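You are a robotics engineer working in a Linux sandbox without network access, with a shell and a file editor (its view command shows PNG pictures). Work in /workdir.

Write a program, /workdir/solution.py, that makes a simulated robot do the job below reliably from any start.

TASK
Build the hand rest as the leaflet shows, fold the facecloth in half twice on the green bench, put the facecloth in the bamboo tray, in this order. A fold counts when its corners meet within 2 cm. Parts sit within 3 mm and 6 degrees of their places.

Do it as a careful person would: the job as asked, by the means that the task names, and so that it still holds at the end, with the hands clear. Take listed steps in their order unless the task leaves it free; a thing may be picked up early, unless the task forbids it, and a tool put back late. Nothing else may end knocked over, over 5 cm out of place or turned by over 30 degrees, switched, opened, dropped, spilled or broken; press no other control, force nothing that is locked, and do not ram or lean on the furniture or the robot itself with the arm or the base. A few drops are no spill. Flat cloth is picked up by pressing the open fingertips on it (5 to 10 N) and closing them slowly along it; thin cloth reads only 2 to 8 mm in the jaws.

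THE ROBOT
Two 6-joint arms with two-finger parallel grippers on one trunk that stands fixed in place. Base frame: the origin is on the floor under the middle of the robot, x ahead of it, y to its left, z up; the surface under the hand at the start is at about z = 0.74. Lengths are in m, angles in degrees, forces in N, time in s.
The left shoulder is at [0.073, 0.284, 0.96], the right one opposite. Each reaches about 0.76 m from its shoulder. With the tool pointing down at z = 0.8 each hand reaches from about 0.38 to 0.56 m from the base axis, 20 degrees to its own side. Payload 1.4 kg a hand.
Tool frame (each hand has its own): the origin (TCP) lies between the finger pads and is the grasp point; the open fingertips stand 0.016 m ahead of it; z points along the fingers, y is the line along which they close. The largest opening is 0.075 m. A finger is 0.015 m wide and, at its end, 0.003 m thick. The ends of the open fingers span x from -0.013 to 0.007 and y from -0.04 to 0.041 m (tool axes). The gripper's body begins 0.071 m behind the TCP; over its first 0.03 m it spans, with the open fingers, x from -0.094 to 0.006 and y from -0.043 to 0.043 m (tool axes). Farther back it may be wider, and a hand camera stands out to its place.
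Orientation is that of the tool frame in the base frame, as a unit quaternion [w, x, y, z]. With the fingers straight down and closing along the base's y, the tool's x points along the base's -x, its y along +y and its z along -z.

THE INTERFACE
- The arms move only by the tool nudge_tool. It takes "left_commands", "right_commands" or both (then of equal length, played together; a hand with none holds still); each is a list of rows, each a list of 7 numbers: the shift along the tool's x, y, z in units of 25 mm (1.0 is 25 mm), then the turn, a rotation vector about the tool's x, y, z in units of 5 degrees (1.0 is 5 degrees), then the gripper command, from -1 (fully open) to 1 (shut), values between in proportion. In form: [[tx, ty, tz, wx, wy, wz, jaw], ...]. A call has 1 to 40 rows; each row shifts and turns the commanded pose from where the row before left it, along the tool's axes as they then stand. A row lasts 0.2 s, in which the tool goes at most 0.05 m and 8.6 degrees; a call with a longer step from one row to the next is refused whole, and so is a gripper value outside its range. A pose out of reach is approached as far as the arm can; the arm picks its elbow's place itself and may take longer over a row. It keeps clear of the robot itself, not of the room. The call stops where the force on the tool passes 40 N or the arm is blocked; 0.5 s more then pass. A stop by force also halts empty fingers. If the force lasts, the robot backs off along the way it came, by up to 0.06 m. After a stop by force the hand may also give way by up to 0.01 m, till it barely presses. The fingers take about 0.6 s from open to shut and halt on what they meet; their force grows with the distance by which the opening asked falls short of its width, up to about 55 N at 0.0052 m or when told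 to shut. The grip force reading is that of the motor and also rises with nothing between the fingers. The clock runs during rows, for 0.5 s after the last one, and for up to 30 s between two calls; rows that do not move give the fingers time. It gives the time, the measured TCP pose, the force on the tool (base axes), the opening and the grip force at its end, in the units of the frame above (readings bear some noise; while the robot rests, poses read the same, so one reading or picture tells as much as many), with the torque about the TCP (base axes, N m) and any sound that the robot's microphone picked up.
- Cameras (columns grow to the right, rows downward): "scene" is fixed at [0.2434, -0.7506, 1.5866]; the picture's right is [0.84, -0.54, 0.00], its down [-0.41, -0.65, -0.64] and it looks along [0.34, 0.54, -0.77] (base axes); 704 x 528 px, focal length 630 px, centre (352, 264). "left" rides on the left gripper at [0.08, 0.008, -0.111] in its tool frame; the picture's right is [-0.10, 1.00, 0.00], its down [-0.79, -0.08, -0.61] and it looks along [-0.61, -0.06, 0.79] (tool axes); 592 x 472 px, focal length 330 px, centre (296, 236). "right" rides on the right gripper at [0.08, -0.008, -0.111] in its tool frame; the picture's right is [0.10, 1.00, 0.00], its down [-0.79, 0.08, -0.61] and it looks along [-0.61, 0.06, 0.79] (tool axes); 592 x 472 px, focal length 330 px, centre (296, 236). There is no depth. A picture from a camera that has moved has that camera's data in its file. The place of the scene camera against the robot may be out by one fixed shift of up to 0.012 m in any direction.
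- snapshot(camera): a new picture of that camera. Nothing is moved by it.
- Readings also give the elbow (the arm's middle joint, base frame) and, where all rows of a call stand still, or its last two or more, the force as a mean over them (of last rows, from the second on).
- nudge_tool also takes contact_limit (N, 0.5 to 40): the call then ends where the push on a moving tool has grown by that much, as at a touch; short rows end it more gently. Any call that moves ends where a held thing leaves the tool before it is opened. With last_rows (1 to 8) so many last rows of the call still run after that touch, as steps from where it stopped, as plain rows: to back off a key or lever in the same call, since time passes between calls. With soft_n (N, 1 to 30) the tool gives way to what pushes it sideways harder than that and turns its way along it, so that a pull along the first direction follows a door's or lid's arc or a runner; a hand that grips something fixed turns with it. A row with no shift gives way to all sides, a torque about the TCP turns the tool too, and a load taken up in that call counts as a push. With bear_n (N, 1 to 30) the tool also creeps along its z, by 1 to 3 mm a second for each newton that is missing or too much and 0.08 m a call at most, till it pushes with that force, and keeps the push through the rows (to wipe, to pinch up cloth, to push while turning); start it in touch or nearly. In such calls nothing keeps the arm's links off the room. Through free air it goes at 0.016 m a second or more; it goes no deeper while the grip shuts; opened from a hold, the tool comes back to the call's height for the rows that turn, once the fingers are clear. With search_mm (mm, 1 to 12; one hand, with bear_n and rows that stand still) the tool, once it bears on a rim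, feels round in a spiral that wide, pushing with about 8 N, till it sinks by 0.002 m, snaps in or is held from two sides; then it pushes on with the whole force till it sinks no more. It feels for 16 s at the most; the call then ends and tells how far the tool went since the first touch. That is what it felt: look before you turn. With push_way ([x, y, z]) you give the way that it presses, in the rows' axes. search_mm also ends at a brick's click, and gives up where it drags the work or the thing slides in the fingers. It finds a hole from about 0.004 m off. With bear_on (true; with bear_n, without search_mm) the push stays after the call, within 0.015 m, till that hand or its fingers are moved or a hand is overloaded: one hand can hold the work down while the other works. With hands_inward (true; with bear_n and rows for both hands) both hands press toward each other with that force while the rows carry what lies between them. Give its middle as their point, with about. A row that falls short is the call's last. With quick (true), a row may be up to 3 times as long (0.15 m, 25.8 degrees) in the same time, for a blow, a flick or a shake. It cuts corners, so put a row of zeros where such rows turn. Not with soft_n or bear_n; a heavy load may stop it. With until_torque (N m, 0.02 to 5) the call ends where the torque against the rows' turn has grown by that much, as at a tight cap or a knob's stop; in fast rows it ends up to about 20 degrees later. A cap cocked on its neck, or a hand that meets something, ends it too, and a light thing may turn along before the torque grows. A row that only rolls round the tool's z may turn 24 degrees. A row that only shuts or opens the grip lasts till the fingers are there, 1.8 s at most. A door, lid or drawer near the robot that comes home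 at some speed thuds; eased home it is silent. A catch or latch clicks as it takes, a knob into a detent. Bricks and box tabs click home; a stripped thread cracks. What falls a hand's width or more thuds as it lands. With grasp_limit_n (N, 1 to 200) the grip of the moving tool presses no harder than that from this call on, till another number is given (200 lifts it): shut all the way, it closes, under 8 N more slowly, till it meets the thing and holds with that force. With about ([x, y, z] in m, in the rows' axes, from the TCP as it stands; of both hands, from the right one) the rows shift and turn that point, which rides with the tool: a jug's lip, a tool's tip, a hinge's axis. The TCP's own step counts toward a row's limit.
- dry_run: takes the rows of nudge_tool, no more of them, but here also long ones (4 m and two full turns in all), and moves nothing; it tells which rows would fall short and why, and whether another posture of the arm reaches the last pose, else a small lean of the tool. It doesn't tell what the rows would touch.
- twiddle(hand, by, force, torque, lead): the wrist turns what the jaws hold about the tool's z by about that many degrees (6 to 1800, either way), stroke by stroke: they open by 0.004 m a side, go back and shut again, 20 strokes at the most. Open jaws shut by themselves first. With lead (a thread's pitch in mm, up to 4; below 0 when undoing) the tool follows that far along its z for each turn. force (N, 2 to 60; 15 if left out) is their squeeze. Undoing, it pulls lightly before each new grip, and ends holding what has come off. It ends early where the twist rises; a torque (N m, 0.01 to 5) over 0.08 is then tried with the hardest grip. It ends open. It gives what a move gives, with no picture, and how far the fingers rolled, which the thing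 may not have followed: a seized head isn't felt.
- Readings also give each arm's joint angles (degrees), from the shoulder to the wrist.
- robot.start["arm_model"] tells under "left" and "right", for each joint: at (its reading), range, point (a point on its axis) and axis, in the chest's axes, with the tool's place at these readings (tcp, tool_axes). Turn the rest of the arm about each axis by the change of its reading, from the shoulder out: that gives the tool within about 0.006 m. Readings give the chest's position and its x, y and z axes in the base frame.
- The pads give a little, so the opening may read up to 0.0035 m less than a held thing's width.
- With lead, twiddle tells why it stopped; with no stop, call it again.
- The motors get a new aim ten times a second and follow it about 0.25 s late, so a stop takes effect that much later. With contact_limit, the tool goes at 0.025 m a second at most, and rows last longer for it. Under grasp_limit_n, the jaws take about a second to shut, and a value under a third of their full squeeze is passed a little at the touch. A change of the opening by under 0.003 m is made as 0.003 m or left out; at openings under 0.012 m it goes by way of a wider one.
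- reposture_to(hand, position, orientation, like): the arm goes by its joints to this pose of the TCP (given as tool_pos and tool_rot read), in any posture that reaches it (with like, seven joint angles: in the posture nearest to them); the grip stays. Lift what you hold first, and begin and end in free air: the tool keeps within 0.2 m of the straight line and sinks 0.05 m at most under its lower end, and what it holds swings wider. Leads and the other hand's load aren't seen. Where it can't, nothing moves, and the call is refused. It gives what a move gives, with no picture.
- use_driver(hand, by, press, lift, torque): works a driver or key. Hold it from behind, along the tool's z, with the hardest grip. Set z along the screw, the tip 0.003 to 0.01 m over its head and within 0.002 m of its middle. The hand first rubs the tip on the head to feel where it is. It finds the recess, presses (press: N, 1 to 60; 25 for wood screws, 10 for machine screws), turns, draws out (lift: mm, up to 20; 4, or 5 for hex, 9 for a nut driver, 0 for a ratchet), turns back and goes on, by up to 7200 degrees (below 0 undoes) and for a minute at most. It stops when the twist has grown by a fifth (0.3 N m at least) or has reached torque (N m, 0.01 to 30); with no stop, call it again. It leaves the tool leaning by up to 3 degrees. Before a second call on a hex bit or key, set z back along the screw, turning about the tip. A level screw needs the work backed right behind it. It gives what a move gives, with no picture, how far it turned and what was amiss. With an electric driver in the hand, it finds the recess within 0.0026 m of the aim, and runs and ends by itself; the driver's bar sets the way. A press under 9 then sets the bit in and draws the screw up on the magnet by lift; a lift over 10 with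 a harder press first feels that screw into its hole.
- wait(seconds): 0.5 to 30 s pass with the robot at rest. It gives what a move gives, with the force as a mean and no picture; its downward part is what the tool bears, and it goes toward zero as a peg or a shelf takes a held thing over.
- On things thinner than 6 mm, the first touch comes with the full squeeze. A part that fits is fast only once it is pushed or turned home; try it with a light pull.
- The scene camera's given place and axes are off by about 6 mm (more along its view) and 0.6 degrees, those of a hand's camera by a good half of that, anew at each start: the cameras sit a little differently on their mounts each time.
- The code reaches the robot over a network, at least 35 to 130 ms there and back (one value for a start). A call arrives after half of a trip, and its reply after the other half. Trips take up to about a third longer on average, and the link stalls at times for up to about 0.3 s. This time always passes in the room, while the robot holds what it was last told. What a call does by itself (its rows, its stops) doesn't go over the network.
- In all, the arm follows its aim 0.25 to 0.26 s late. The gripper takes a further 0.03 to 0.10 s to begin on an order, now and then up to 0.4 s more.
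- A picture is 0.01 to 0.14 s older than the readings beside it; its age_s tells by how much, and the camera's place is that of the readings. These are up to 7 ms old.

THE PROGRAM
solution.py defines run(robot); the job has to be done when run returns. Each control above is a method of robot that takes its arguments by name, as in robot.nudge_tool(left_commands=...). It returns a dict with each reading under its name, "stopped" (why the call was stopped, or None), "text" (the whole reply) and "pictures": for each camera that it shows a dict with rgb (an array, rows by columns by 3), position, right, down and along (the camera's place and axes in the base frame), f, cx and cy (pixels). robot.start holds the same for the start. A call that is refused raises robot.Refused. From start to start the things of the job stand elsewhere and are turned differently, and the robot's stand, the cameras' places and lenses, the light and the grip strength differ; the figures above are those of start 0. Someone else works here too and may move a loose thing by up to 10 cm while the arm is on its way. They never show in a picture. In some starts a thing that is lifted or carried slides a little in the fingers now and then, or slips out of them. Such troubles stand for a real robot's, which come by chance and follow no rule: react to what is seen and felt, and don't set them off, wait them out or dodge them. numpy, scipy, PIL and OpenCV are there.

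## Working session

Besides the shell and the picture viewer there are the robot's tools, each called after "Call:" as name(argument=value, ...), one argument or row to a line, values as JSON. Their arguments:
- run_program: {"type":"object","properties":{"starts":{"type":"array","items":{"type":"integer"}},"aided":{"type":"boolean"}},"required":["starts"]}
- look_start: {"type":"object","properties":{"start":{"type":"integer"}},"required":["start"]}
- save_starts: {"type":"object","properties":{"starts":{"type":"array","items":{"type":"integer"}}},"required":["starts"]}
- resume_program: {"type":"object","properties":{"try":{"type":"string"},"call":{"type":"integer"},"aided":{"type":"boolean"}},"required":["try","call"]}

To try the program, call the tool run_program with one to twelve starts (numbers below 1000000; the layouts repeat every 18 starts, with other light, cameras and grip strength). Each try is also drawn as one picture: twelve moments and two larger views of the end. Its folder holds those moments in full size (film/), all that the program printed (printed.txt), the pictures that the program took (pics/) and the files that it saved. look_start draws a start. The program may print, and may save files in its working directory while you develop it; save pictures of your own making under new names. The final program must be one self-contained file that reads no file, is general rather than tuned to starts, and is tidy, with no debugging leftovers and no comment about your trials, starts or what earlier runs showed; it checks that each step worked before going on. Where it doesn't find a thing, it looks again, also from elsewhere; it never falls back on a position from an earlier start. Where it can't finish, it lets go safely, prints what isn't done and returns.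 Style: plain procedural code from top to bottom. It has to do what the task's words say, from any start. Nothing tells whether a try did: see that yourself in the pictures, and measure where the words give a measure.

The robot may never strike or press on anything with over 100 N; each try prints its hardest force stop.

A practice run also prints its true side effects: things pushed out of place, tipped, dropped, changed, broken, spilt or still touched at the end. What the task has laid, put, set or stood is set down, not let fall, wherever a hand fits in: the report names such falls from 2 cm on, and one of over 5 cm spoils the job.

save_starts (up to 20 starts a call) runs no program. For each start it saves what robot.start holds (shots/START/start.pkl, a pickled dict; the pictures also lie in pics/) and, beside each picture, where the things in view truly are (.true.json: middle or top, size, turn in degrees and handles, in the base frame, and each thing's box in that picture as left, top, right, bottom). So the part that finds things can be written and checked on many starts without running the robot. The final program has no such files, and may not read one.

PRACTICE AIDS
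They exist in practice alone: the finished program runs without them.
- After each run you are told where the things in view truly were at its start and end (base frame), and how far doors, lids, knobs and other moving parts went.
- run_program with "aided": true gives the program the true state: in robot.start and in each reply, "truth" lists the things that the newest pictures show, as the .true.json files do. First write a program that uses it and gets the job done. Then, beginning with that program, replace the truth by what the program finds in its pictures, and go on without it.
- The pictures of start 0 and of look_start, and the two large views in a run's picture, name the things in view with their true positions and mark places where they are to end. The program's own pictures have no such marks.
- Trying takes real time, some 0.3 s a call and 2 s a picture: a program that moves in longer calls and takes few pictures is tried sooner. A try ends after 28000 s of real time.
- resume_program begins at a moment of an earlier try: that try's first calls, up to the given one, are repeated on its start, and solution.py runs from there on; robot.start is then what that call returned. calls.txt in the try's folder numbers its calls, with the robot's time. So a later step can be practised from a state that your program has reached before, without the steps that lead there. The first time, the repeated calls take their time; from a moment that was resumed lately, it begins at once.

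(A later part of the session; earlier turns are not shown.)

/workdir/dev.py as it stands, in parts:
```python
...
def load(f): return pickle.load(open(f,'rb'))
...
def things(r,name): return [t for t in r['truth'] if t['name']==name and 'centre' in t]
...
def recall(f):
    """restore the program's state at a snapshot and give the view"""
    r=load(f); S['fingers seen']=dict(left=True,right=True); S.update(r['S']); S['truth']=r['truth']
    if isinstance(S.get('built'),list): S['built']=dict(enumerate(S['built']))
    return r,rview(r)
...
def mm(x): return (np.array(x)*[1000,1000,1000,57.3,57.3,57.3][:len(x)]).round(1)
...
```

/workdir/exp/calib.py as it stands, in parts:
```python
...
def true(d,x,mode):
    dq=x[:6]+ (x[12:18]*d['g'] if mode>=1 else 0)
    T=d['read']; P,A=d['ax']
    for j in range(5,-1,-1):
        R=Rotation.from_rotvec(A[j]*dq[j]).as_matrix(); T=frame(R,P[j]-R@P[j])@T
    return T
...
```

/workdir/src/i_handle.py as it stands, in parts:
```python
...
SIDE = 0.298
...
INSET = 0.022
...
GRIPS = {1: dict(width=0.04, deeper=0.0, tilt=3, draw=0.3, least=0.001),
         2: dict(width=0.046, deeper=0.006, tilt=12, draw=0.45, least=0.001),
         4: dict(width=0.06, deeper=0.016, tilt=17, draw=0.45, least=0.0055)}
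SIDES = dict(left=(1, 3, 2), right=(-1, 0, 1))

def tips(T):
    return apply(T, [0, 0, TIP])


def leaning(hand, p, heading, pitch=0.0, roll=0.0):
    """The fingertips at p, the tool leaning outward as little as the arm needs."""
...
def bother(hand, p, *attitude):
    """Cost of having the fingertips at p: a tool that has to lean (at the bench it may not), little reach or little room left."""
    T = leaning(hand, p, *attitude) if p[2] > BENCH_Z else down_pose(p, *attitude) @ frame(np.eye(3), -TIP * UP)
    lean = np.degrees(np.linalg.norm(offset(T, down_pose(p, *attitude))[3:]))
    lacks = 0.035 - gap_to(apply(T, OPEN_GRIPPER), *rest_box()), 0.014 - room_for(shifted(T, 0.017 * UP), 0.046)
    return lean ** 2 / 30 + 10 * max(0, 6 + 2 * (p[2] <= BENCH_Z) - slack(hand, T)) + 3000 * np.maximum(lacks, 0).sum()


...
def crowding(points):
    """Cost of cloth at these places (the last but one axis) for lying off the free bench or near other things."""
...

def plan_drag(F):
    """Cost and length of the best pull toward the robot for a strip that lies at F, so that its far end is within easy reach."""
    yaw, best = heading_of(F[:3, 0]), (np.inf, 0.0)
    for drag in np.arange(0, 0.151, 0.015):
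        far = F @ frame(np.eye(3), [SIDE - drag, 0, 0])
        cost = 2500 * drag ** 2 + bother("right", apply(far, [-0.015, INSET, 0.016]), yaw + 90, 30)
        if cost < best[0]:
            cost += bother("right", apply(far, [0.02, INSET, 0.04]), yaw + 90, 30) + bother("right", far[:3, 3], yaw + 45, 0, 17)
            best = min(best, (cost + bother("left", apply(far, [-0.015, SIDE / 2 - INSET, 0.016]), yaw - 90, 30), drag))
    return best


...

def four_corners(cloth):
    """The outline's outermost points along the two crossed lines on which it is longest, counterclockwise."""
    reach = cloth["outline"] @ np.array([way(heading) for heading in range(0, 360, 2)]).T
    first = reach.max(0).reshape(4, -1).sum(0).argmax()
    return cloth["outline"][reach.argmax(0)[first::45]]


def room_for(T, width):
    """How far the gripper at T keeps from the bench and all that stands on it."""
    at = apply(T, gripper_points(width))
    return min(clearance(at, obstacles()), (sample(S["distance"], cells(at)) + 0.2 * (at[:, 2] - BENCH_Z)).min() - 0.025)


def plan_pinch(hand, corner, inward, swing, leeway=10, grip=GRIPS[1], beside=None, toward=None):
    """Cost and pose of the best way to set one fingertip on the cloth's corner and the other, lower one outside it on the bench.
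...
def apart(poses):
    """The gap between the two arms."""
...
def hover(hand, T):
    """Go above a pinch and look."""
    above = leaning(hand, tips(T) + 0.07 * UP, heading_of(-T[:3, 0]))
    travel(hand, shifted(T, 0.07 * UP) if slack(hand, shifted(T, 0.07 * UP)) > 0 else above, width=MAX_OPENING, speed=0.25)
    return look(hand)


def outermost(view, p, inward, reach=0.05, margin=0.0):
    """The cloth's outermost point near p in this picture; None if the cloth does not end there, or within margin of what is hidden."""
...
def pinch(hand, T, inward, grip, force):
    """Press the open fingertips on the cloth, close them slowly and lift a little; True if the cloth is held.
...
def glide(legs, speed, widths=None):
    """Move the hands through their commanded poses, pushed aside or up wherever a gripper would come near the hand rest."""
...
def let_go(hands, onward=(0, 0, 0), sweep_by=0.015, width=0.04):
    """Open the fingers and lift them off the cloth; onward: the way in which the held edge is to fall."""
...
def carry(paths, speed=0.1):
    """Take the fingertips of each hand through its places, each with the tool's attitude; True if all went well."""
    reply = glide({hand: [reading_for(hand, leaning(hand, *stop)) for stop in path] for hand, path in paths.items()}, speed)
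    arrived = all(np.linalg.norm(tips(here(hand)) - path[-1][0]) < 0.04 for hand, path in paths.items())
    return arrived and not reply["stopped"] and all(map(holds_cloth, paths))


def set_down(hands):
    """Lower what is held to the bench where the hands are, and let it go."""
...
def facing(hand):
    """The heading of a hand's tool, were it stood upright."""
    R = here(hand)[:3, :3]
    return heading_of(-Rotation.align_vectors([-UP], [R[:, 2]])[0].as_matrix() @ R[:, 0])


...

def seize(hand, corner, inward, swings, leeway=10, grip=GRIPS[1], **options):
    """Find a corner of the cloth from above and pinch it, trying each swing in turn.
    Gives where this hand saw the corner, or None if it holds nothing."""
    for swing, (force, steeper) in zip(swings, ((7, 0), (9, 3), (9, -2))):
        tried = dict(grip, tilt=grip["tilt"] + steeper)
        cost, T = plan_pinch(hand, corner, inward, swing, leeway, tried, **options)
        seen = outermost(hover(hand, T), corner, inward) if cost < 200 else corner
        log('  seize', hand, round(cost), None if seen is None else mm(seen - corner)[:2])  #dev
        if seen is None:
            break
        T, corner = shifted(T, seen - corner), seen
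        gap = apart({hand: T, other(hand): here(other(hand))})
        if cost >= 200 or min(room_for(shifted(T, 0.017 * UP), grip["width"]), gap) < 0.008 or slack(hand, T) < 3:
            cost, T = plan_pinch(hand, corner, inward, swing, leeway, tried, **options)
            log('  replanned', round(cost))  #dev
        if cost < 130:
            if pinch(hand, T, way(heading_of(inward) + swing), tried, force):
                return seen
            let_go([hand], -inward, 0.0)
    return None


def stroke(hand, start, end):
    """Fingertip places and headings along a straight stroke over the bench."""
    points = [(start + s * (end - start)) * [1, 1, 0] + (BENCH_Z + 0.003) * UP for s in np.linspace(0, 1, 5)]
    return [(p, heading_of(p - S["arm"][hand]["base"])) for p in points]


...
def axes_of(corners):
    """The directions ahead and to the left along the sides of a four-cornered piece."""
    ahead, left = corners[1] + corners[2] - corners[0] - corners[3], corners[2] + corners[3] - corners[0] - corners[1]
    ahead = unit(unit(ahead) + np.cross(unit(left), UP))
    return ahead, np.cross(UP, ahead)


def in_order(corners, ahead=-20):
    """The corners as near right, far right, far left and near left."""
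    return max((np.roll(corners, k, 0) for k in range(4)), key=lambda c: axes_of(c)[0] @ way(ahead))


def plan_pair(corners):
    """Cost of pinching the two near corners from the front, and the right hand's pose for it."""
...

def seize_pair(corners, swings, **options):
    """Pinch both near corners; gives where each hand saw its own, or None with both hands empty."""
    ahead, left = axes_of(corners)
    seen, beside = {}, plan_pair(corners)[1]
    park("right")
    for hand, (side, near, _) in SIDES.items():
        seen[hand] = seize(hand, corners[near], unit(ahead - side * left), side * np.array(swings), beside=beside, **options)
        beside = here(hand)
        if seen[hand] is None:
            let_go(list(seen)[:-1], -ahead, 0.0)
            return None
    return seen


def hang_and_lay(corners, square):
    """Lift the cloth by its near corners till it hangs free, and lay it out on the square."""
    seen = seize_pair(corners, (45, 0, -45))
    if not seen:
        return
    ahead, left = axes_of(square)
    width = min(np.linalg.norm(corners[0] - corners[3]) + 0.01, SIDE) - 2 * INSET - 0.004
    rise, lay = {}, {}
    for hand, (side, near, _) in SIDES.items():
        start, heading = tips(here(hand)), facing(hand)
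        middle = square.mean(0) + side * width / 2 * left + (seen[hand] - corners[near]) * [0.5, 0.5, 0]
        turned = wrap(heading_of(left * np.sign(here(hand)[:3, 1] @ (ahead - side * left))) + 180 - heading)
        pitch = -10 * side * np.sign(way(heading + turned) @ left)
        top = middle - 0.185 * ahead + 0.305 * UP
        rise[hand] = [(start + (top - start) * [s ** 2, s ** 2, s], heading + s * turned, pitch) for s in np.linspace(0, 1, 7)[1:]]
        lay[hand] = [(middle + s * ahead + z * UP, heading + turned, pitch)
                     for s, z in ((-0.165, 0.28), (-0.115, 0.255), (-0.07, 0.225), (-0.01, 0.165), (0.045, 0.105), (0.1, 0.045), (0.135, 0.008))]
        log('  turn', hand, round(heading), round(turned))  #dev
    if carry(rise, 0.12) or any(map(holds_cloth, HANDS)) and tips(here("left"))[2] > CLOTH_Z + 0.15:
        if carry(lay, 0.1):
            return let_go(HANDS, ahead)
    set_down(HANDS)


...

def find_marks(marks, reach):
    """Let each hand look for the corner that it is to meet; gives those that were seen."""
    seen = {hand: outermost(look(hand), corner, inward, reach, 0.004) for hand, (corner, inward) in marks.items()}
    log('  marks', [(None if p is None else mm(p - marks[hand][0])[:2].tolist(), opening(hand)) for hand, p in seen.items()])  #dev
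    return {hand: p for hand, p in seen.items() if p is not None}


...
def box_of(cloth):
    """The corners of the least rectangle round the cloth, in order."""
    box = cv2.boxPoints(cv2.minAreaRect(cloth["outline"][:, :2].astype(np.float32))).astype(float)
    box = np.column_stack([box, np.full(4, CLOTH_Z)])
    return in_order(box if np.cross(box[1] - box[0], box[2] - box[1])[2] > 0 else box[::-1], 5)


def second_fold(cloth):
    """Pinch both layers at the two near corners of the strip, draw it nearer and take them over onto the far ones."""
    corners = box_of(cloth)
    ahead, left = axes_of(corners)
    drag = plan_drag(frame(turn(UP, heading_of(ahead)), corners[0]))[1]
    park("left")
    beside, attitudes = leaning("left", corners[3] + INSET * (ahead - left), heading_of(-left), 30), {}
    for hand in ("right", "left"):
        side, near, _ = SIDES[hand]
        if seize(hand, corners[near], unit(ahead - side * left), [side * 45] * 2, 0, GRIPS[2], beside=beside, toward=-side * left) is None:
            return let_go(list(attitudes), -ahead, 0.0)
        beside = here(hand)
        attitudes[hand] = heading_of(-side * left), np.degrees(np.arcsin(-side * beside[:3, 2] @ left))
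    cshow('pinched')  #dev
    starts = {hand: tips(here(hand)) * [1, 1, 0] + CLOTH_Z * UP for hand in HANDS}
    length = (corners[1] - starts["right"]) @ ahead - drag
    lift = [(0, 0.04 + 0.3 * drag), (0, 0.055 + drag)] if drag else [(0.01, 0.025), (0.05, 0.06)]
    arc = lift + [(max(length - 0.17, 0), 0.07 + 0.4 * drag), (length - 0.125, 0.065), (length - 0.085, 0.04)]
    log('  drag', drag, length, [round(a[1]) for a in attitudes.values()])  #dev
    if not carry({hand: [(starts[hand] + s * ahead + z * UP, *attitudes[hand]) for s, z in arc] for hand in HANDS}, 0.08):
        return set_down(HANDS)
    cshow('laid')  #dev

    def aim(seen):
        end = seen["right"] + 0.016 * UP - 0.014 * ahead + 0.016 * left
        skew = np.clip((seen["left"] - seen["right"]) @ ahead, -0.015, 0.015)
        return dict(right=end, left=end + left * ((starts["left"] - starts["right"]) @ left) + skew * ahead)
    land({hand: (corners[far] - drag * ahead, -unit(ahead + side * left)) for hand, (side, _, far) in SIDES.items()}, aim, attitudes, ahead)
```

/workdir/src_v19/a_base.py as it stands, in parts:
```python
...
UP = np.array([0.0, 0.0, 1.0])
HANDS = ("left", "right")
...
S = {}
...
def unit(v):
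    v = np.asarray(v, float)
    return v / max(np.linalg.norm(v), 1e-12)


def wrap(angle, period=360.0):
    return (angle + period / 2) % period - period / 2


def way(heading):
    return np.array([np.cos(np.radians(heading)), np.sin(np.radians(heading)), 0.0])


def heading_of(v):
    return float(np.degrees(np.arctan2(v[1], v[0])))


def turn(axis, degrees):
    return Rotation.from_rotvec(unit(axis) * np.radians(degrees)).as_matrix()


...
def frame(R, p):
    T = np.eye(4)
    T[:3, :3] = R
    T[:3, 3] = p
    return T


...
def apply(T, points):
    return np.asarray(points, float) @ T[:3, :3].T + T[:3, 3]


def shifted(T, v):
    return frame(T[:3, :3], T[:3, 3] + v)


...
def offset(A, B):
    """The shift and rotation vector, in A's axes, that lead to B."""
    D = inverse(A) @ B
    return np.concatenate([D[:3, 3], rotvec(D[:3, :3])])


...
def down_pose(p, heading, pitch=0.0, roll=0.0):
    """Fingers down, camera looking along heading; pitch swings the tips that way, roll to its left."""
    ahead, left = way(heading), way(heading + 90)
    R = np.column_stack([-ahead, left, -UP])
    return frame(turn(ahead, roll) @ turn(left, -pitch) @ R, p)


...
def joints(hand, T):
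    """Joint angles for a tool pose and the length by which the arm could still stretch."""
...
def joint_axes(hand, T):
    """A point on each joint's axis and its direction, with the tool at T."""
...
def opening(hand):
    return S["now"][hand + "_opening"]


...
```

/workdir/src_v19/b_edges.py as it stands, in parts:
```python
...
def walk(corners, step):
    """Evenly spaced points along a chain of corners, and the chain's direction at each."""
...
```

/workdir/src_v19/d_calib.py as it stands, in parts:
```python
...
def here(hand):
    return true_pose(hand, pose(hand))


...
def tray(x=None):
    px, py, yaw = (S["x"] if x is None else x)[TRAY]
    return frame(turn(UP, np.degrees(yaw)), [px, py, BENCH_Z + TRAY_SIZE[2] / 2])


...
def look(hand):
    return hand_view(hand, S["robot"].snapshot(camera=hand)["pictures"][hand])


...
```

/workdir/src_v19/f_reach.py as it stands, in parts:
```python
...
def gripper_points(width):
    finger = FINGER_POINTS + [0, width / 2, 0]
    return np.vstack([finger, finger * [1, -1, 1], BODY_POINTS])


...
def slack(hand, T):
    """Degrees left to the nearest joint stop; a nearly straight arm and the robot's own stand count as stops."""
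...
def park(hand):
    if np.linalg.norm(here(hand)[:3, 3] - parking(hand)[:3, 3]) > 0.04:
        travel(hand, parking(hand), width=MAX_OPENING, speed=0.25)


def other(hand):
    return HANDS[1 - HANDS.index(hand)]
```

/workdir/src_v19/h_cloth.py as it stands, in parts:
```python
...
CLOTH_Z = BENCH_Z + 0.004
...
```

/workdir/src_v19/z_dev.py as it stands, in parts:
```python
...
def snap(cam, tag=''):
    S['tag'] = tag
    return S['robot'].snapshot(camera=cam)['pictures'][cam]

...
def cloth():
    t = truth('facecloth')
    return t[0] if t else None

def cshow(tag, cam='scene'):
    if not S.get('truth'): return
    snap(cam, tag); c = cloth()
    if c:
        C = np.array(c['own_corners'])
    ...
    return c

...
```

```bash
cd /workdir; for s in 0 19 22 12 33 23 29 16; do echo "== $s"; awk '/TRUTH folded/{n++} n==1' runs/034_start$s/log.txt | grep -v -E 'TRUTH|survey' | sed -E 's/^\[ ?([0-9]*)\.[0-9]\]//; s/ +/ /g' | tr '\n' ';' | cut -c1-700; echo; grep -h '\] strip' runs/034_start$s/log.txt; done
```

```text
== 0
 BOX [152.6 307.3] 0.0455; seize right 31 [-1.2 -1.2]; cut short: stopped in row 2 (right hand): the force on the tool passed its limit at 40 N (the reading; shut right [ 7.4 11.6 9.9] [0.8, 1.8, 0.9] 0.0032; seize left 46 [-3.4 -6.1]; shut left [19. -6.9 -1.1] [-2.2, 0.8, 5.6] 0.0042; drag 0.045 0.250846473047333 [31, 36]; marks [(None, 0.0038), ([4.4, 3.0], 0.0032)]; marks [([0.0, 2.5], 0.0032)]; marks [([12.5, 2.5], 0.0032)]; miss [([-0.2, -4.0, -4.5], 0.0032), ([1.5, 0.3, 0.2], 0.004)];

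[ 256.5] strip (np.int64(28), np.int64(-2), np.int64(1)) 104 drag [24.996  0.075]
== 19
 BOX [151.4 310.9] 0.0455; seize right 31 [11.5 11.6]; shut right [15.9 8.6 -1.5] [-1.8, -0.5, 8.4] 0.0037; seize left 68 [0.3 0.5]; shut left [30.6 -8. 2.8] [-1.6, 0.0, 3.1] 0.0026; drag 0.135 0.1424704754792243 [31, 41]; marks [([22.2, -19.8], 0.0026), (None, 0.0037)]; marks [([-1.3, -6.3], 0.0037)]; STEERED right [9. 9.] [-0.3 1. 0. ]; marks [([2.5, -2.5], 0.0037)]; STEERED right [18. 18.] [-0.2 1. 0. ]; STEERED right [15. 15.] [-0.2 1. 0. ]; miss [([0.0, -18.2, -3.4], 0.0037), ([-2.1, -2.1, 2.5], 0.0026)]; STEERED right [3. 3.] [-0.1 1. 0. ]; STEERED right [3. 0.] [-0. 1. 0.];

[ 228.7] strip (np.int64(30), np.int64(16), np.int64(1)) 199 drag [102.635   0.15 ]
== 22
 BOX [152.4 303.5] 0.0449; seize right 31 [-0. 11.9]; shut right [10.2 6.5 0.2] [-2.4, -1.6, 8.4] 0.0038; seize left 43 [ 1.4 -5.4]; shut left [29.8 -9.9 3.6] [-1.1, -0.3, 2.9] 0.0054; drag 0.135 0.15165929460426203 [31, 40]; marks [([18.0, -19.8], 0.0054), (None, 0.0035)]; marks [([-11.5, -17.6], 0.0035)]; marks [([7.5, -10.0], 0.0035)]; STEERED right [3. 0.] [0.1 1. 0. ]; miss [([0.7, 1.4, 2.5], 0.0035), ([-5.3, 0.5, -0.5], 0.0054)];

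[ 253.0] strip (np.int64(32), np.int64(10), np.int64(1)) 175 drag [80.896  0.135]
== 12
 BOX [153.1 309.3] 0.0455; seize right 31 [ 2.4 14. ]; shut right [18.4 10.6 3.7] [-2.0, -0.2, 5.7] 0.0038; seize left 42 [ 4.6 -3.7]; replanned 68; shut left [30.6 -7. 6.3] [-1.0, -1.2, 0.6] 0.0048; drag 0.105 0.17613534544702825 [31, 41]; marks [(None, 0.0047), (None, 0.0036)]; marks [([23.7, 0.3], 0.0036)]; marks [([15.0, 2.5], 0.0038)]; miss [([-5.7, -1.6, 1.2], 0.0038), ([-0.4, -0.5, -1.1], 0.0047)];

[ 377.5] strip (np.int64(32), np.int64(4), np.int64(1)) 151 drag [56.4   0.12]
== 33
 BOX [153.5 302.7] 0.0446; seize right 31 [ 7.8 16.8]; shut right [16.1 12.2 4.7] [-2.3, -2.3, 5.7] 0.0075; seize left 52 [-3.8 -4.5]; replanned 97; shut left [42.9 -7.2 12.6] [-0.6, 0.3, 0.7] 0.0063; drag 0.135 0.13229424549063634 [31, 41]; marks [(None, 0.0057), (None, 0.0048)]; marks [(None, 0.0048)]; marks [(None, 0.0051)]; miss [([-1.3, -4.1, -4.0], 0.0051), ([0.3, -0.2, -0.6], 0.006)];

[ 374.9] strip (np.int64(30), np.int64(15), np.int64(1)) 186 drag [96.689  0.12 ]
== 23
 BOX [157.7 307.9] 0.046; seize right 31 [-0.3 8.9]; shut right [15.9 6.1 -2.4] [-2.8, -0.9, 5.7] 0.0059; seize left 38 [-0.4 -7.1]; replanned 43; shut left [29.8 -9.8 3.4] [-2.7, 0.7, 3.8] 0.0062; drag 0.09 0.19857961658326975 [31, 41]; marks [([19.0, -28.3], 0.0055), (None, 0.0035)]; marks [([17.7, -36.5], 0.0035)]; STEERED right [18. 18.] [0.5 0.9 0. ]; marks [(None, 0.0035)]; STEERED right [9. 9.] [0.5 0.9 0. ]; cut short: ['the arm is stretched; short by 0.006 m and 0.0 degrees']; STEERED right [9. 9.] [0.5 0.9 0. ]; miss [([10.1, -12.6, -0.2], 0.0035), ([-5.0, 0.3, -4.4], 0.0055)]; STEERED right [3. 3.] [0.5 0.9 0. ];

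[ 376.3] strip (np.int64(29), np.int64(10), np.int64(-1)) 158 drag [46.895  0.075]
== 29
 BOX [153. 303.2] 0.0445; seize right 31 [ 1.9 17.2]; shut right [15.7 8.8 2.2] [-0.9, -1.3, 5.4] 0.0042; seize left 92 [ 4.6 -16.7]; replanned 217; seize left 235 [0. 0.]; replanned 235;

[ 266.2] strip (np.int64(30), np.int64(17), np.int64(2)) 264 drag [123.575   0.15 ]
== 16
 BOX [150.6 308.2] 0.0439; seize right 31 [ 0.7 25.5]; shut right [18.3 8.6 1.9] [-2.3, -0.2, 5.7] 0.0046; seize left 188 [ 0.6 -5.1]; replanned 233; seize left 258 [0. 0.]; replanned 258;

[ 230.7] strip (np.int64(28), np.int64(1), np.int64(0)) 126 drag [28.783  0.09 ]
```

```bash
cd /workdir; rm -f pics/a.png; SC=0.5 python3 exp/v15.py 034 0,22,12,33 folded:0 scene_laid:0,right_find_marks:0,left_find_marks:0,right_find_marks:2,scene_folded:1
```

```text
(no output)
```

View /workdir/pics/a.png

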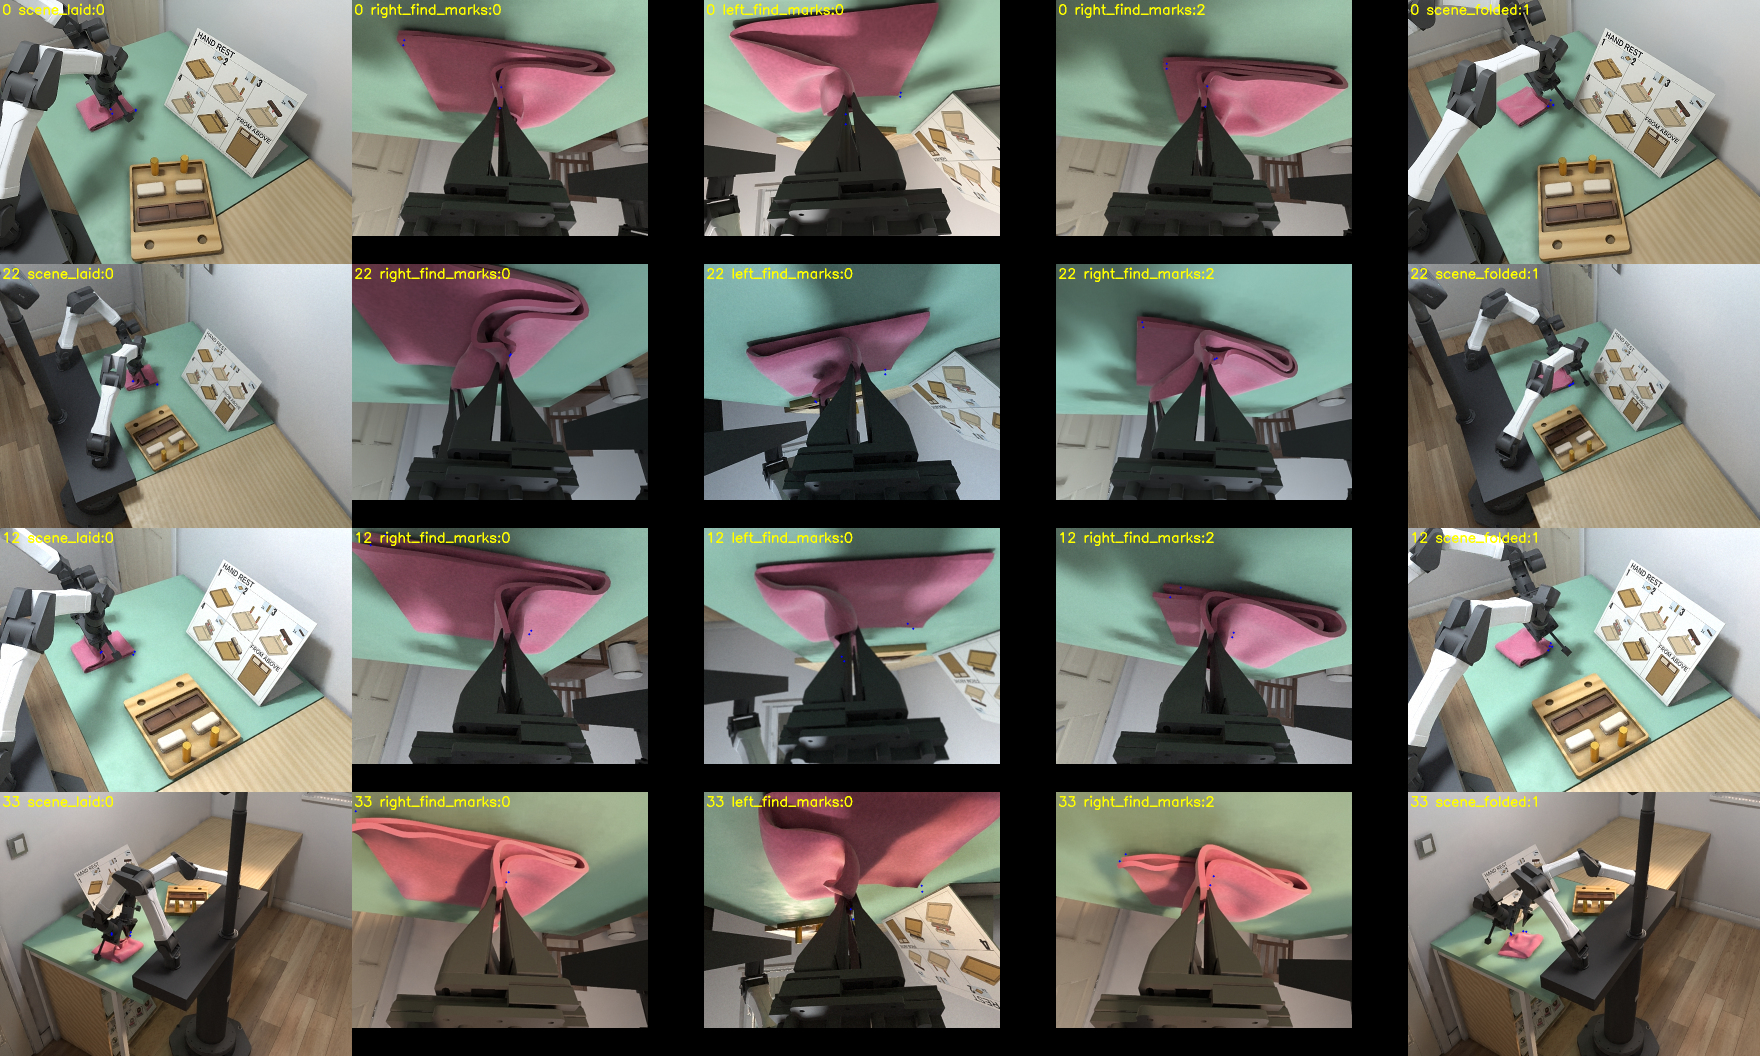

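```bash
cd /workdir; cat > exp/k41.py <<'E'
exec(open('/workdir/dev.py').read())
for s in (29,16,2,14):
    fs=sorted(glob.glob(f'/workdir/runs/034_start{s}/snap_*'))
    i=[j for j,f in enumerate(fs) if f.endswith('scene_folded.pkl')]
    C=[np.array(things(load(fs[j]),'facecloth')[0]['own_corners']) for j in i]
    o=np.argsort(C[0][:,0])[:2]; o=sorted(o,key=lambda k:C[0][k,2])
    print(s,'N low, top before',mm(C[0][o[0]]),mm(C[0][o[1]]),'moved',mm(C[1][o[0]]-C[0][o[0]]),mm(C[1][o[1]]-C[0][o[1]]))
    h=[f for f in fs[i[0]:] if f.endswith('left_hover.pkl')][0]
    r,v=recall(h); c=S['cloth']; corners=box_of(c); ahead,left=axes_of(corners)
    print('   box',mm(corners[0])[:2],mm(corners[3])[:2],'yaw',round(heading_of(ahead)),'tray',mm(tray()[:3,3])[:2],round(heading_of(tray()[:3,0])))
    for dx in (0,0.02,0.04,0.06):
        print('    dx',dx,[round(plan_pinch('left',corners[3]+dx*ahead,unit(ahead-left),45,0,dict(GRIPS[2],tilt=t),beside=shifted(here('right'),dx*ahead),toward=-left)[0]) for t in (12,8,4)])
E
python3 exp/k41.py; cat exp/k38.py | head -40; python3 - <<'E'
import json,glob
for s in range(18):
    f=glob.glob(f'/workdir/shots/{s}/**/*scene*.true.json',recursive=True)
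    if not f: print(s,'none'); continue
    t=json.load(open(f[0])); t=t if isinstance(t,list) else t.get('things',t)
    print(s,[(x['name'][:6],[round(v,2) for v in x['centre'][:2]],round(x.get('yaw',0))) for x in t if x['name'] in('bamboo tray','facecloth') and 'centre' in x])
E
```

```text
29 N low, top before [287. 189. 743.] [295. 183. 761.] moved [0. 0. 2.] [-11.  -1.  -4.]
   box [293.1 170.3] [270.4 321.7] yaw 9 tray [ 327.2 -260.9] 68
    dx 0 [91, 72, 54]
    dx 0.02 [61, 46, 43]
    dx 0.04 [43, 43, 43]
    dx 0.06 [43, 43, 43]
16 N low, top before [266.  21. 743.] [279.  12. 761.] moved [3. 5. 6.] [-6.  4. -1.]
   box [276.8   2. ] [279.4 152.6] yaw -1 tray [ 496.8 -302.8] -1
    dx 0 [189, 154, 169]
    dx 0.02 [170, 154, 169]
    dx 0.04 [170, 154, 169]
    dx 0.06 [170, 154, 169]
2 N low, top before [301.  46. 743.] [314.  36. 762.] moved [7. 7. 3.] [-2.  7. -2.]
   box [310.7  29.2] [305.  180.4] yaw 2 tray [ 491.7 -263.5] 86
    dx 0 [159, 159, 157]
    dx 0.02 [159, 159, 157]
    dx 0.04 [159, 160, 157]
    dx 0.06 [159, 160, 157]
14 N low, top before [304. -18. 744.] [316. -25. 762.] moved [ 3.  5. -1.] [-6.  4.  2.]
   box [299.2 -32.3] [285.5 121.6] yaw 5 tray [ 490.9 -205.7] 174
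    dx 0 [41, 41, 41]
    dx 0.02 [42, 42, 42]
    dx 0.04 [42, 42, 42]
    dx 0.06 [42, 42, 42]
exec(open('/workdir/dev.py').read())
import time
f=sorted(glob.glob('/workdir/runs/032_start0/snap_*survey*'))[-1]
recall(f); print({h:S['arm'][h]['base'] for h in HANDS}, tray()[:3,3])
t=time.time()
for yaw in (10,0,-10,-20,-30,-45):
    print('yaw',yaw)
    for x in (0.48,0.45,0.42,0.39):
        out=[]
        for y in (-0.06,0.0,0.06,0.12,0.18,0.24,0.3):
            c=(turn(UP,yaw)@(SIDE*QUARTERS).T).T+[x,y,CLOTH_Z]
            ahead,left=axes_of(c)
            guess = leaning("right", c[0] + INSET * left, heading_of(left), 20)
            a,T=plan_pinch("left", c[3], unit(ahead - left), 45, beside=guess, toward=left)
            b,T=plan_pinch("right", c[0], unit(ahead + left), -45, beside=T)
            out.append('%4d/%-4d'%(min(a,9999),min(b,9999)))
        print('  x',x,*out)
print((time.time()-t)/168)
0 [('facecl', [0.48, 0.19], 0), ('bamboo', [0.46, -0.4], 154)]
1 [('facecl', [0.49, 0.27], 0), ('bamboo', [0.43, -0.18], 21)]
2 [('facecl', [0.56, 0.33], 0), ('bamboo', [0.49, -0.26], 86)]
3 [('facecl', [0.46, 0.15], 0), ('bamboo', [0.46, -0.25], 172)]
4 [('facecl', [0.44, 0.22], 0), ('bamboo', [0.36, -0.23], 7)]
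5 [('facecl', [0.46, 0.3], 0), ('bamboo', [0.42, -0.25], -26)]
6 [('facecl', [0.46, 0.2], 0), ('bamboo', [0.41, -0.44], 72)]
7 [('facecl', [0.49, 0.15], 0), ('bamboo', [0.38, -0.25], -133)]
8 [('facecl', [0.49, 0.21], 0), ('bamboo', [0.39, -0.18], -97)]
9 [('facecl', [0.44, 0.22], 0), ('bamboo', [0.42, -0.31], -163)]
10 [('facecl', [0.57, 0.23], 0), ('bamboo', [0.44, -0.22], 165)]
11 [('facecl', [0.37, 0.31], 0), ('bamboo', [0.33, -0.25], 68)]
12 [('facecl', [0.59, 0.17], 0)]
13 [('facecl', [0.43, 0.21], 0), ('bamboo', [0.34, -0.42], -76)]
14 [('facecl', [0.53, 0.18], 0), ('bamboo', [0.5, -0.21], 174)]
15 [('facecl', [0.47, 0.19], 0), ('bamboo', [0.33, -0.3], -152)]
16 [('facecl', [0.58, 0.1], 0), ('bamboo', [0.49, -0.3], -1)]
17 [('facecl', [0.23, 0.62], 0), ('bamboo', [0.51, 0.1], -46)]
```

```bash
cd /workdir; cat > exp/k42.py <<'E'
exec(open('/workdir/dev.py').read())
def parts_of(hand,T):
    links, axes = joint_axes(hand, T)
    return dict(grip=(apply(T, gripper_points(0.045)), 0.01), fore=(walk(links[2:5], 0.03)[0], 0.05), upper=(walk(links[1:3], 0.03)[0], 0.07), motor=(links[4] - np.outer([0.025, 0.05], axes[4]), 0.06))
for s in (16,2,14,0):
    fs=sorted(glob.glob(f'/workdir/runs/034_start{s}/snap_*'))
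    i=[j for j,f in enumerate(fs) if f.endswith('scene_folded.pkl')]
    h=[f for f in fs[i[0]:] if f.endswith('left_hover.pkl')][0]
    r,v=recall(h); c=S['cloth']; corners=box_of(c); ahead,left=axes_of(corners)
    cost,T=plan_pinch('left',corners[3],unit(ahead-left),45,0,GRIPS[2],beside=here('right'),toward=-left)
    print(s,round(cost),'slack',slack('left',T),'room',room_for(shifted(T,0.017*UP),0.056),'q',joints('left',T)[0].round(),joints('right',here('right'))[0].round(),'pitch',np.degrees(np.arcsin(-T[:3,2]@left)).round(), mm(tips(T)-tips(here('right'))))
    for lift in (0,0.03,0.07):
        A,B=parts_of('left',shifted(T,lift*UP)),parts_of('right',here('right'))
        g={(a,b):np.linalg.norm(A[a][0][:,None]-B[b][0],axis=2).min()-A[a][1]-B[b][1] for a in A for b in B}
        print('   ',lift,[(k,round(1000*v)) for k,v in sorted(g.items(),key=lambda x:x[1])[:3]])
E
python3 exp/k42.py
```

```text
16 189 slack 6.761940845278815 room 0.01310704335849977 q [ 24.  16. 159. -23.  58. -63.] [ 57.  33. 120.  -5.  83. -34.] pitch 40.0 [-16.4  71.4  -6.4]
    0 [(('grip', 'grip'), -3), (('grip', 'motor'), 35), (('motor', 'motor'), 36)]
    0.03 [(('grip', 'grip'), 11), (('grip', 'motor'), 16), (('motor', 'motor'), 35)]
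    0.07 [(('grip', 'motor'), 3), (('grip', 'grip'), 10), (('motor', 'motor'), 42)]
2 159 slack 10.10650508889674 room 0.01310704335849977 q [ 16.  18. 155. -18.  56. -69.] [ 54.  40. 108.  -1.  81. -39.] pitch 40.0 [-26.3  68.   -6. ]
    0 [(('grip', 'grip'), -2), (('grip', 'motor'), 36), (('motor', 'motor'), 44)]
    0.03 [(('grip', 'grip'), 12), (('grip', 'motor'), 19), (('motor', 'motor'), 43)]
    0.07 [(('grip', 'motor'), 7), (('grip', 'grip'), 10), (('motor', 'motor'), 49)]
14 41 slack 8.686452781053845 room 0.01310704335849977 q [ 32.  19. 157. -30.  65. -49.] [ 50.  29. 127.  -6.  76. -45.] pitch 40.0 [-18.5  83.   -5.7]
    0 [(('grip', 'grip'), 12), (('motor', 'motor'), 48), (('grip', 'motor'), 48)]
    0.03 [(('grip', 'grip'), 23), (('grip', 'motor'), 33), (('motor', 'motor'), 48)]
    0.07 [(('grip', 'motor'), 23), (('grip', 'grip'), 24), (('motor', 'motor'), 57)]
0 46 slack 7.337328765075142 room 0.013550537180464839 q [ 36.  16. 157. -24.  70. -49.] [ 52.  25. 133.  -9.  78. -41.] pitch 35.0 [-10.9  98.7 -10.5]
    0 [(('grip', 'grip'), 17), (('motor', 'motor'), 44), (('motor', 'grip'), 51)]
    0.03 [(('grip', 'grip'), 22), (('grip', 'motor'), 38), (('motor', 'motor'), 44)]
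    0.07 [(('grip', 'motor'), 26), (('grip', 'grip'), 34), (('motor', 'motor'), 52)]
```

```bash
cd /workdir; cp -r src src_v20; python3 - <<'E'
import re
p='src/i_handle.py'; s=open(p).read()
a=s.index('def plan_drag(F):'); b=s.index('def four_corners(cloth):')
s=s[:a]+s[b:]
a=s.index('def find_marks(marks, reach):')
s=s[:a].rstrip()+'\n'
# seize: the other hand's pose goes with the corner
a=s.index('def seize(hand, corner'); b=s.index('def stroke(hand')
s=s[:a]+'''def seize(hand, corner, inward, swings, leeway=10, grip=GRIPS[1], beside=None, toward=None):
    """Find a corner of the cloth from above and pinch it, trying each swing in turn.
    Gives by how much this hand saw it off the given place, or None if it holds nothing."""
    off = np.zeros(3)
    for swing, (force, steeper) in zip(swings, ((7, 0), (9, 3), (9, -2))):
        tried = dict(grip, tilt=grip["tilt"] + steeper)

        def plan():
            return plan_pinch(hand, corner + off, inward, swing, leeway, tried, None if beside is None else shifted(beside, off), toward)
        cost, T = plan()
        seen = outermost(hover(hand, T), corner + off, inward) if cost < 200 else None
        log('  seize', hand, round(cost), None if seen is None else mm(seen - corner)[:2])  #dev
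        if seen is None:
            break
        T, off = shifted(T, seen - corner - off), seen - corner
        if room_for(shifted(T, 0.017 * UP), grip["width"]) < 0.008 or slack(hand, T) < 3:
            cost, T = plan()
            log('  replanned', round(cost))  #dev
        if cost < 130:
            if pinch(hand, T, way(heading_of(inward) + swing), tried, force):
                return off
            let_go([hand], -inward, 0.0)
    return None


'''+s[b:]
a=s.index('def seize_pair('); b=s.index('def hang_and_lay(')
s=s[:a]+'''def seize_pair(corners, swings, order=HANDS, beside=None, towards=None, **options):
    """Pinch both near corners; gives by how much each hand saw its own off its place, or None with both hands empty.
    beside: where the second hand is going to be; towards: the side that each tool is to face."""
    ahead, left = axes_of(corners)
    offs, beside = {}, plan_pair(corners)[1] if beside is None else beside
    park(order[1])
    for hand in order:
        side, near, _ = SIDES[hand]
        off = seize(hand, corners[near], unit(ahead - side * left), side * np.array(swings), beside=beside, toward=towards and towards[hand], **options)
        if off is None:
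            return let_go(list(offs), -ahead, 0.0)
        offs[hand], beside = off, shifted(here(hand), -off)
    return offs


'''+s[b:]
s=s.replace('''    seen = seize_pair(corners, (45, 0, -45))
    if not seen:''','''    offs = seize_pair(corners, (45, 0, -45))
    if not offs:''').replace("(seen[hand] - corners[near]) * [0.5, 0.5, 0]","offs[hand] / 2").replace('''    rise, lay = {}, {}
    for hand, (side, near, _) in SIDES.items():''','''    rise, lay = {}, {}
    for hand, (side, _) in SIDES.items():''').replace("side, near, _ = SIDES[hand]","side, near = SIDES[hand]").replace("SIDES = dict(left=(1, 3, 2), right=(-1, 0, 1))","SIDES = dict(left=(1, 3), right=(-1, 0))")
open(p,'w').write(s)
E
cat > src/i_then_fold.py <<'E'


# ---------------------------------------------------------------- folding

# A fold has its frame (x ahead, y left) at the corner where the right hand ends. length, across: the held edge; outward: the way
# to the crease; attitudes: each tool's heading, pitch and roll; grips: where the fingertips end, from the corners that they meet.
FOLDS = {1: dict(length=SIDE, across=np.array([1.0, 0, 0]), outward=np.array([0, 1.0, 0]),
                 attitudes=dict(left=(0, 0, -20), right=(0, 0, 30)), grips=dict(left=(-0.014, 0.011, 0.009), right=(0.015, 0.011, 0.009))),
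         2: dict(length=SIDE / 2, across=np.array([0, 1.0, 0]), outward=np.array([1.0, 0, 0]),
                 attitudes=dict(left=(-90, 38, 0), right=(90, 33, 0)), grips=dict(left=(0.02, -0.022, 0.016), right=(0.02, 0.022, 0.016)))}
LAY = ((0.005, 0.28), (0.055, 0.255), (0.098, 0.225), (0.155, 0.165), (0.2, 0.105), (0.155, 0.078), (0.105, 0.052))


def box_of(cloth):
    """The corners of the least rectangle round the cloth, in order."""
    box = cv2.boxPoints(cv2.minAreaRect(cloth["outline"][:, :2].astype(np.float32))).astype(float)
    box = np.column_stack([box, np.full(4, CLOTH_Z)])
    return in_order(box if np.cross(box[1] - box[0], box[2] - box[1])[2] > 0 else box[::-1], 5)


def stops_of(F, fold, out, z, width=None):
    """Each hand's place and attitude with the held edge this far outward and this high."""
    length, yaw = fold["length"], heading_of(F[:3, 0])
    width = width or length - 2 * INSET
    return {hand: (apply(F, (length + SIDES[hand][0] * width) / 2 * fold["across"] + out * fold["outward"] + z * UP), yaw + turned, *tilts)
            for hand, (turned, *tilts) in fold["attitudes"].items()}


def fold_cost(F, count):
    """How awkward it is to make the first or second fold at F, and to pinch the cloth there afterwards."""
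    fold, yaw = FOLDS[count], heading_of(F[:3, 0])
    cost = crowding(apply(F, [a * fold["across"] + b * fold["outward"] for a in np.linspace(0, fold["length"], 5) for b in (0, 0.2)]))
    for out, z in ((-0.015, 0.305), (0.195, 0.105), (0.0, 0.01)):
        stops = stops_of(F, fold, out, z)
        cost += sum(bother(hand, *stop) for hand, stop in stops.items())
        cost += 4000 * max(0, 0.015 - apart({hand: leaning(hand, *stop) for hand, stop in stops.items()}))
    pinches = {1: [("left", (-0.015, 0.135, -0.005), -90, 35, 12), ("right", (0.0, 0.01, -0.005), 90, 30, -12)],
               2: [("right", (0.005, 0.005, -0.005), 135, 0, -17)]}[count]
    return cost + 0.05 * (yaw - 5) ** 2 + sum(bother(hand, apply(F, p), yaw + turned, *tilts) for hand, p, turned, *tilts in pinches)


def fold_place(count):
    """The best frame for the first or second fold, found in steps of a centimetre and five degrees."""
    known = {}

    def place(x, y, yaw):
        return frame(turn(UP, 5 * yaw), [0.01 * x, 0.01 * y, CLOTH_Z])

    def cost(step):
        if step not in known:
            known[step] = fold_cost(place(*step), count)
        return known[step]
    best = min([(x, y, 1) for x in (30, 35) for y in (-2, 4, 10, 16)], key=cost)
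    for _ in range(20):
        best = min([best] + [tuple(best + sign * np.array(d)) for sign in (1, -1) for d in ((1, 0, 0), (0, 1, 0), (0, 0, 1), (1, 1, 0), (0, 1, -1))], key=cost)
    log('strip' if count == 1 else 'packet', np.array(best), round(cost(best)))  #dev
    return place(*best)


def hang(F, fold, offs):
    """Lift the held edge till the cloth hangs free and swing it to where the fold begins; gives the hands' distance, or None."""
    starts = {hand: tips(here(hand)) - offs[hand] for hand in HANDS}
    line, width = heading_of(starts["left"] - starts["right"]), np.linalg.norm((starts["left"] - starts["right"])[:2])
    ends, paths = stops_of(F, fold, -0.018, 0.305, width), {hand: [] for hand in HANDS}
    for s, t in ((0.02, 0), (0.1, 0), (0.25, 0), (0.6, 0), (0.9, 0), (1, 0.2), (1, 0.4), (1, 0.6), (1, 0.8), (1, 1)):
        p = starts["right"] + (ends["right"][0] - starts["right"]) * [t, t, s]
        across = way(line + t * wrap(heading_of(F[:3, :3] @ fold["across"]) - line))
        for hand, (_, heading, pitch, roll) in ends.items():
            paths[hand].append((p + offs[hand] + width * across * (hand == "left"), facing(hand) + t * wrap(heading - facing(hand)), pitch, t * roll))
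    return width if carry(paths, 0.12) else None


def find_marks(marks, reach):
    """Let each hand look for the corner that it is to meet; gives those that were seen."""
    seen = {hand: outermost(look(hand), corner, inward, reach, 0.004) for hand, (corner, inward) in marks.items()}
    log('  marks', [(None if p is None else mm(p - marks[hand][0])[:2].tolist(), opening(hand)) for hand, p in seen.items()])  #dev
    return {hand: p for hand, p in seen.items() if p is not None}


def land(F, fold, offs, width):
    """Bring the held corners down on the lower ones; False if these are not seen.
    Only the right hand sees its mark to the end; a mark that is not seen is taken to be as far off as the other."""
    across, outward, stops = F[:3, :3] @ fold["across"], F[:3, :3] @ fold["outward"], stops_of(F, fold, 0, 0)
    marks = {hand: (F[:3, 3] + offs[hand] + 0.01 * outward + fold["length"] * across * (hand == "left"), unit(outward - side * across))
             for hand, (side, _) in SIDES.items()}
    sighted = set()
    for back, z, hands, reach in ((0.035, 0.028, HANDS, 0.07), (0.012, 0.012, ["right"], 0.05), (0, 0, ["right"], 0.025)):
        seen = find_marks({hand: marks[hand] for hand in hands}, reach)
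        sighted |= set(seen)
        moved = next((p - marks[hand][0] for hand, p in seen.items()), 0)
        marks = {hand: (seen.get(hand, corner + moved * (hand not in sighted)), inward) for hand, (corner, inward) in marks.items()}
        ends = {hand: corner + F[:3, :3] @ fold["grips"][hand] for hand, (corner, _) in marks.items()}
        if fold["length"] < SIDE:
            ends["left"] += across * (width - (ends["left"] - offs["left"] - ends["right"] + offs["right"]) @ across)
        if back and not carry({hand: [(end + back * outward + z * UP, *stops[hand][1:])] for hand, end in ends.items()}, 0.07):
            return False
        snap('left', 'landing')  #dev
    if "right" not in sighted:
        return False
    for _ in range(2):
        glide({hand: [shifted(S["aim"][hand], end - tips(here(hand)))] for hand, end in ends.items()}, 0.04)
    log('  miss', [(mm(ends[hand] - tips(here(hand))).tolist(), opening(hand)) for hand in ends])  #dev
    cshow('over'); snap('right', 'landing')  #dev
    return True


def fold_over(count, F, offs):
    """Hang the held cloth, lay its lower half out from F and bring the held half back over it; True if it was let go in its place."""
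    fold = FOLDS[count]
    cshow('pinched')  #dev
    for _ in range(3):
        width = hang(F, fold, offs)
        if not width:
            break
        cshow('hang')  #dev
        rows = [stops_of(F, fold, out, z, width) for out, z in LAY]
        if not carry({hand: [(stops[hand][0] + offs[hand], *stops[hand][1:]) for stops in rows] for hand in HANDS}, 0.09):
            break
        cshow('laid')  #dev
        if land(F, fold, offs, width):
            let_go(HANDS, -F[:3, :3] @ fold["outward"])
            return True
        if not all(map(holds_cloth, HANDS)):
            break
    set_down(HANDS)
    return False


def first_fold(cloth):
    """Take the spread cloth by its near corners and fold it into a strip that lies lengthwise ahead; gives where it then lies."""
    corners, F = in_order(four_corners(cloth)), fold_place(1)
    offs = seize_pair(corners, (45, 45, 35), towards=dict.fromkeys(HANDS, axes_of(corners)[1]))
    return apply(F, [SIDE / 2, SIDE / 4, 0]) if offs and fold_over(1, F, offs) else cloth["middle"]


def second_fold(cloth):
    """Take both layers of the strip by its near corners and fold it across; gives where it then lies."""
    corners, F = box_of(cloth), fold_place(2)
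    ahead, left = axes_of(corners)
    beside = leaning("left", corners[3] + 0.01 * ahead - 0.03 * left, heading_of(-left), 35)
    offs = seize_pair(corners, (45, 45), HANDS[::-1], beside, dict(left=-left, right=left), leeway=0, grip=GRIPS[2])
    return apply(F, [SIDE / 4, SIDE / 4, 0]) if offs and fold_over(2, F, offs) else cloth["middle"]
E
cat build.sh; cat > exp/k43.py <<'E'
exec(open('/workdir/dev.py').read())
import time
def log(*a): print('  ',*a,end='')
for s in (0,19,8,3,22,12,33,23,29,16,2,14):
    fs=sorted(glob.glob(f'/workdir/runs/034_start{s}/snap_*'))
    i=[j for j,f in enumerate(fs) if f.endswith('scene_state.pkl')][-1]
    recall(fs[i]); t=time.time(); print(s,end='')
    fold_place(1); G=fold_place(2)
    print('  lean',[[round(np.degrees(np.linalg.norm(offset(leaning(h,*st),down_pose(*st))[3:]))) for h,st in stops_of(G,FOLDS[2],o,z).items()] for o,z in ((-0.015,0.305),(0.195,0.105),(0,0.01))],round(time.time()-t,1))
E
python3 exp/k43.py
```

```text
#!/bin/bash
# usage: build.sh exp/file.py  -> solution.py = library + dev helpers + experiment
cd /workdir
cat src/[a-y]_*.py src/z_dev.py "$1" > solution.py && python3 -c "import ast;ast.parse(open('solution.py').read())"
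python3 exp/undefined.py solution.py
0   strip [30 -3  1] 101   packet [30 -2  1] 12  lean [[0, 0], [0, 0], [0, 0]] 0.8
19   strip [30 16  1] 108   packet [33 13  2] 43  lean [[16, 8], [0, 24], [0, 0]] 1.4
8   strip [30 16  1] 109   packet [30  1  1] 12  lean [[0, 0], [0, 0], [0, 0]] 0.9
3   strip [30 16  1] 108   packet [30 -2  1] 12  lean [[0, 0], [0, 0], [0, 0]] 0.7
22   strip [30 17  1] 112   packet [30  9  1] 20  lean [[12, 0], [0, 10], [0, 0]] 1.0
12   strip [35  4  2] 114   packet [32 -3  1] 12  lean [[0, 0], [0, 0], [0, 0]] 1.2
33   strip [30 16  1] 105   packet [30 -2  1] 12  lean [[0, 0], [0, 0], [0, 0]] 0.7
23   strip [31 16  1] 116   packet [30  1  1] 12  lean [[0, 0], [0, 0], [0, 0]] 1.1
29   strip [28 16  1] 178   packet [34 -3  1] 13  lean [[0, 0], [0, 4], [0, 0]] 1.1
16   strip [32 -3  2] 97   packet [30 -2  1] 12  lean [[0, 0], [0, 0], [0, 0]] 1.2
2   strip [35  4  2] 114   packet [31  3  1] 13  lean [[0, 0], [0, 4], [0, 0]] 1.4
14   strip [30 16  1] 111   packet [30 -2  1] 12  lean [[0, 0], [0, 0], [0, 0]] 0.7
```

```bash
cd /workdir; cat > exp/k44.py <<'E'
exec(open('/workdir/dev.py').read())
for s in (3,29):
    fs=sorted(glob.glob(f'/workdir/runs/034_start{s}/snap_*'))
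    i=[j for j,f in enumerate(fs) if f.endswith('scene_state.pkl')][-1]
    recall(fs[i]); fold=FOLDS[1]
    for x,y,yaw in ((30,-2,5),(32,-2,5),(32,4,5),(32,4,10),(34,4,10),(30,10,5),(30,16,5),(33,16,5),(33,16,-5)):
        F=frame(turn(UP,yaw),[x/100,y/100,CLOTH_Z])
        o=[round(crowding(apply(F, [a * fold["across"] + b * fold["outward"] for a in np.linspace(0, fold["length"], 5) for b in (0, 0.2)])))]
        for out, z in ((-0.015, 0.305), (0.195, 0.105), (0.0, 0.01)):
            stops = stops_of(F, fold, out, z)
            o.append([round(bother(hand, *stop)) for hand, stop in stops.items()]+[round(4000 * max(0, 0.015 - apart({hand: leaning(hand, *stop) for hand, stop in stops.items()})))])
        o.append([round(bother(hand, apply(F, p), yaw + turned, *tilts)) for hand, p, turned, *tilts in [("left", (-0.015, 0.135, -0.005), -90, 35, 12), ("right", (0.0, 0.01, -0.005), 90, 30, -12)]])
        print(s,x,y,yaw,o)
E
python3 exp/k44.py
```

```text
3 30 -2 5 [0, [53, 0, 0], [2, 0, 0], [34, 0, 0], [39, 14]]
3 32 -2 5 [92, [65, 0, 0], [5, 0, 0], [38, 0, 0], [16, 14]]
3 32 4 5 [0, [53, 0, 0], [7, 1, 0], [11, 0, 0], [42, 14]]
3 32 4 10 [0, [48, 1, 0], [2, 1, 0], [5, 0, 0], [83, 14]]
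3 34 4 10 [0, [53, 1, 0], [5, 1, 0], [11, 0, 0], [38, 14]]
3 30 10 5 [0, [39, 0, 0], [3, 5, 0], [3, 0, 0], [82, 14]]
3 30 16 5 [0, [39, 2, 0], [7, 26, 0], [2, 0, 0], [19, 14]]
3 33 16 5 [0, [53, 7, 0], [13, 34, 0], [9, 0, 0], [16, 14]]
3 33 16 -5 [0, [65, 2, 0], [26, 34, 0], [13, 0, 0], [86, 14]]
29 30 -2 5 [357, [53, 0, 0], [2, 0, 0], [88, 59, 0], [53, 210]]
29 32 -2 5 [360, [65, 0, 0], [5, 0, 0], [120, 64, 0], [16, 121]]
29 32 4 5 [360, [53, 0, 0], [7, 1, 0], [105, 0, 0], [55, 51]]
29 32 4 10 [360, [48, 0, 0], [2, 1, 0], [91, 0, 0], [97, 34]]
29 34 4 10 [360, [53, 1, 0], [5, 1, 0], [114, 0, 0], [52, 14]]
29 30 10 5 [178, [39, 0, 0], [3, 5, 0], [71, 0, 0], [95, 14]]
29 30 16 5 [106, [39, 2, 0], [7, 26, 0], [58, 0, 0], [32, 14]]
29 33 16 5 [360, [53, 7, 0], [13, 34, 0], [91, 0, 0], [16, 14]]
29 33 16 -5 [360, [65, 2, 0], [26, 34, 0], [115, 0, 0], [95, 14]]
```

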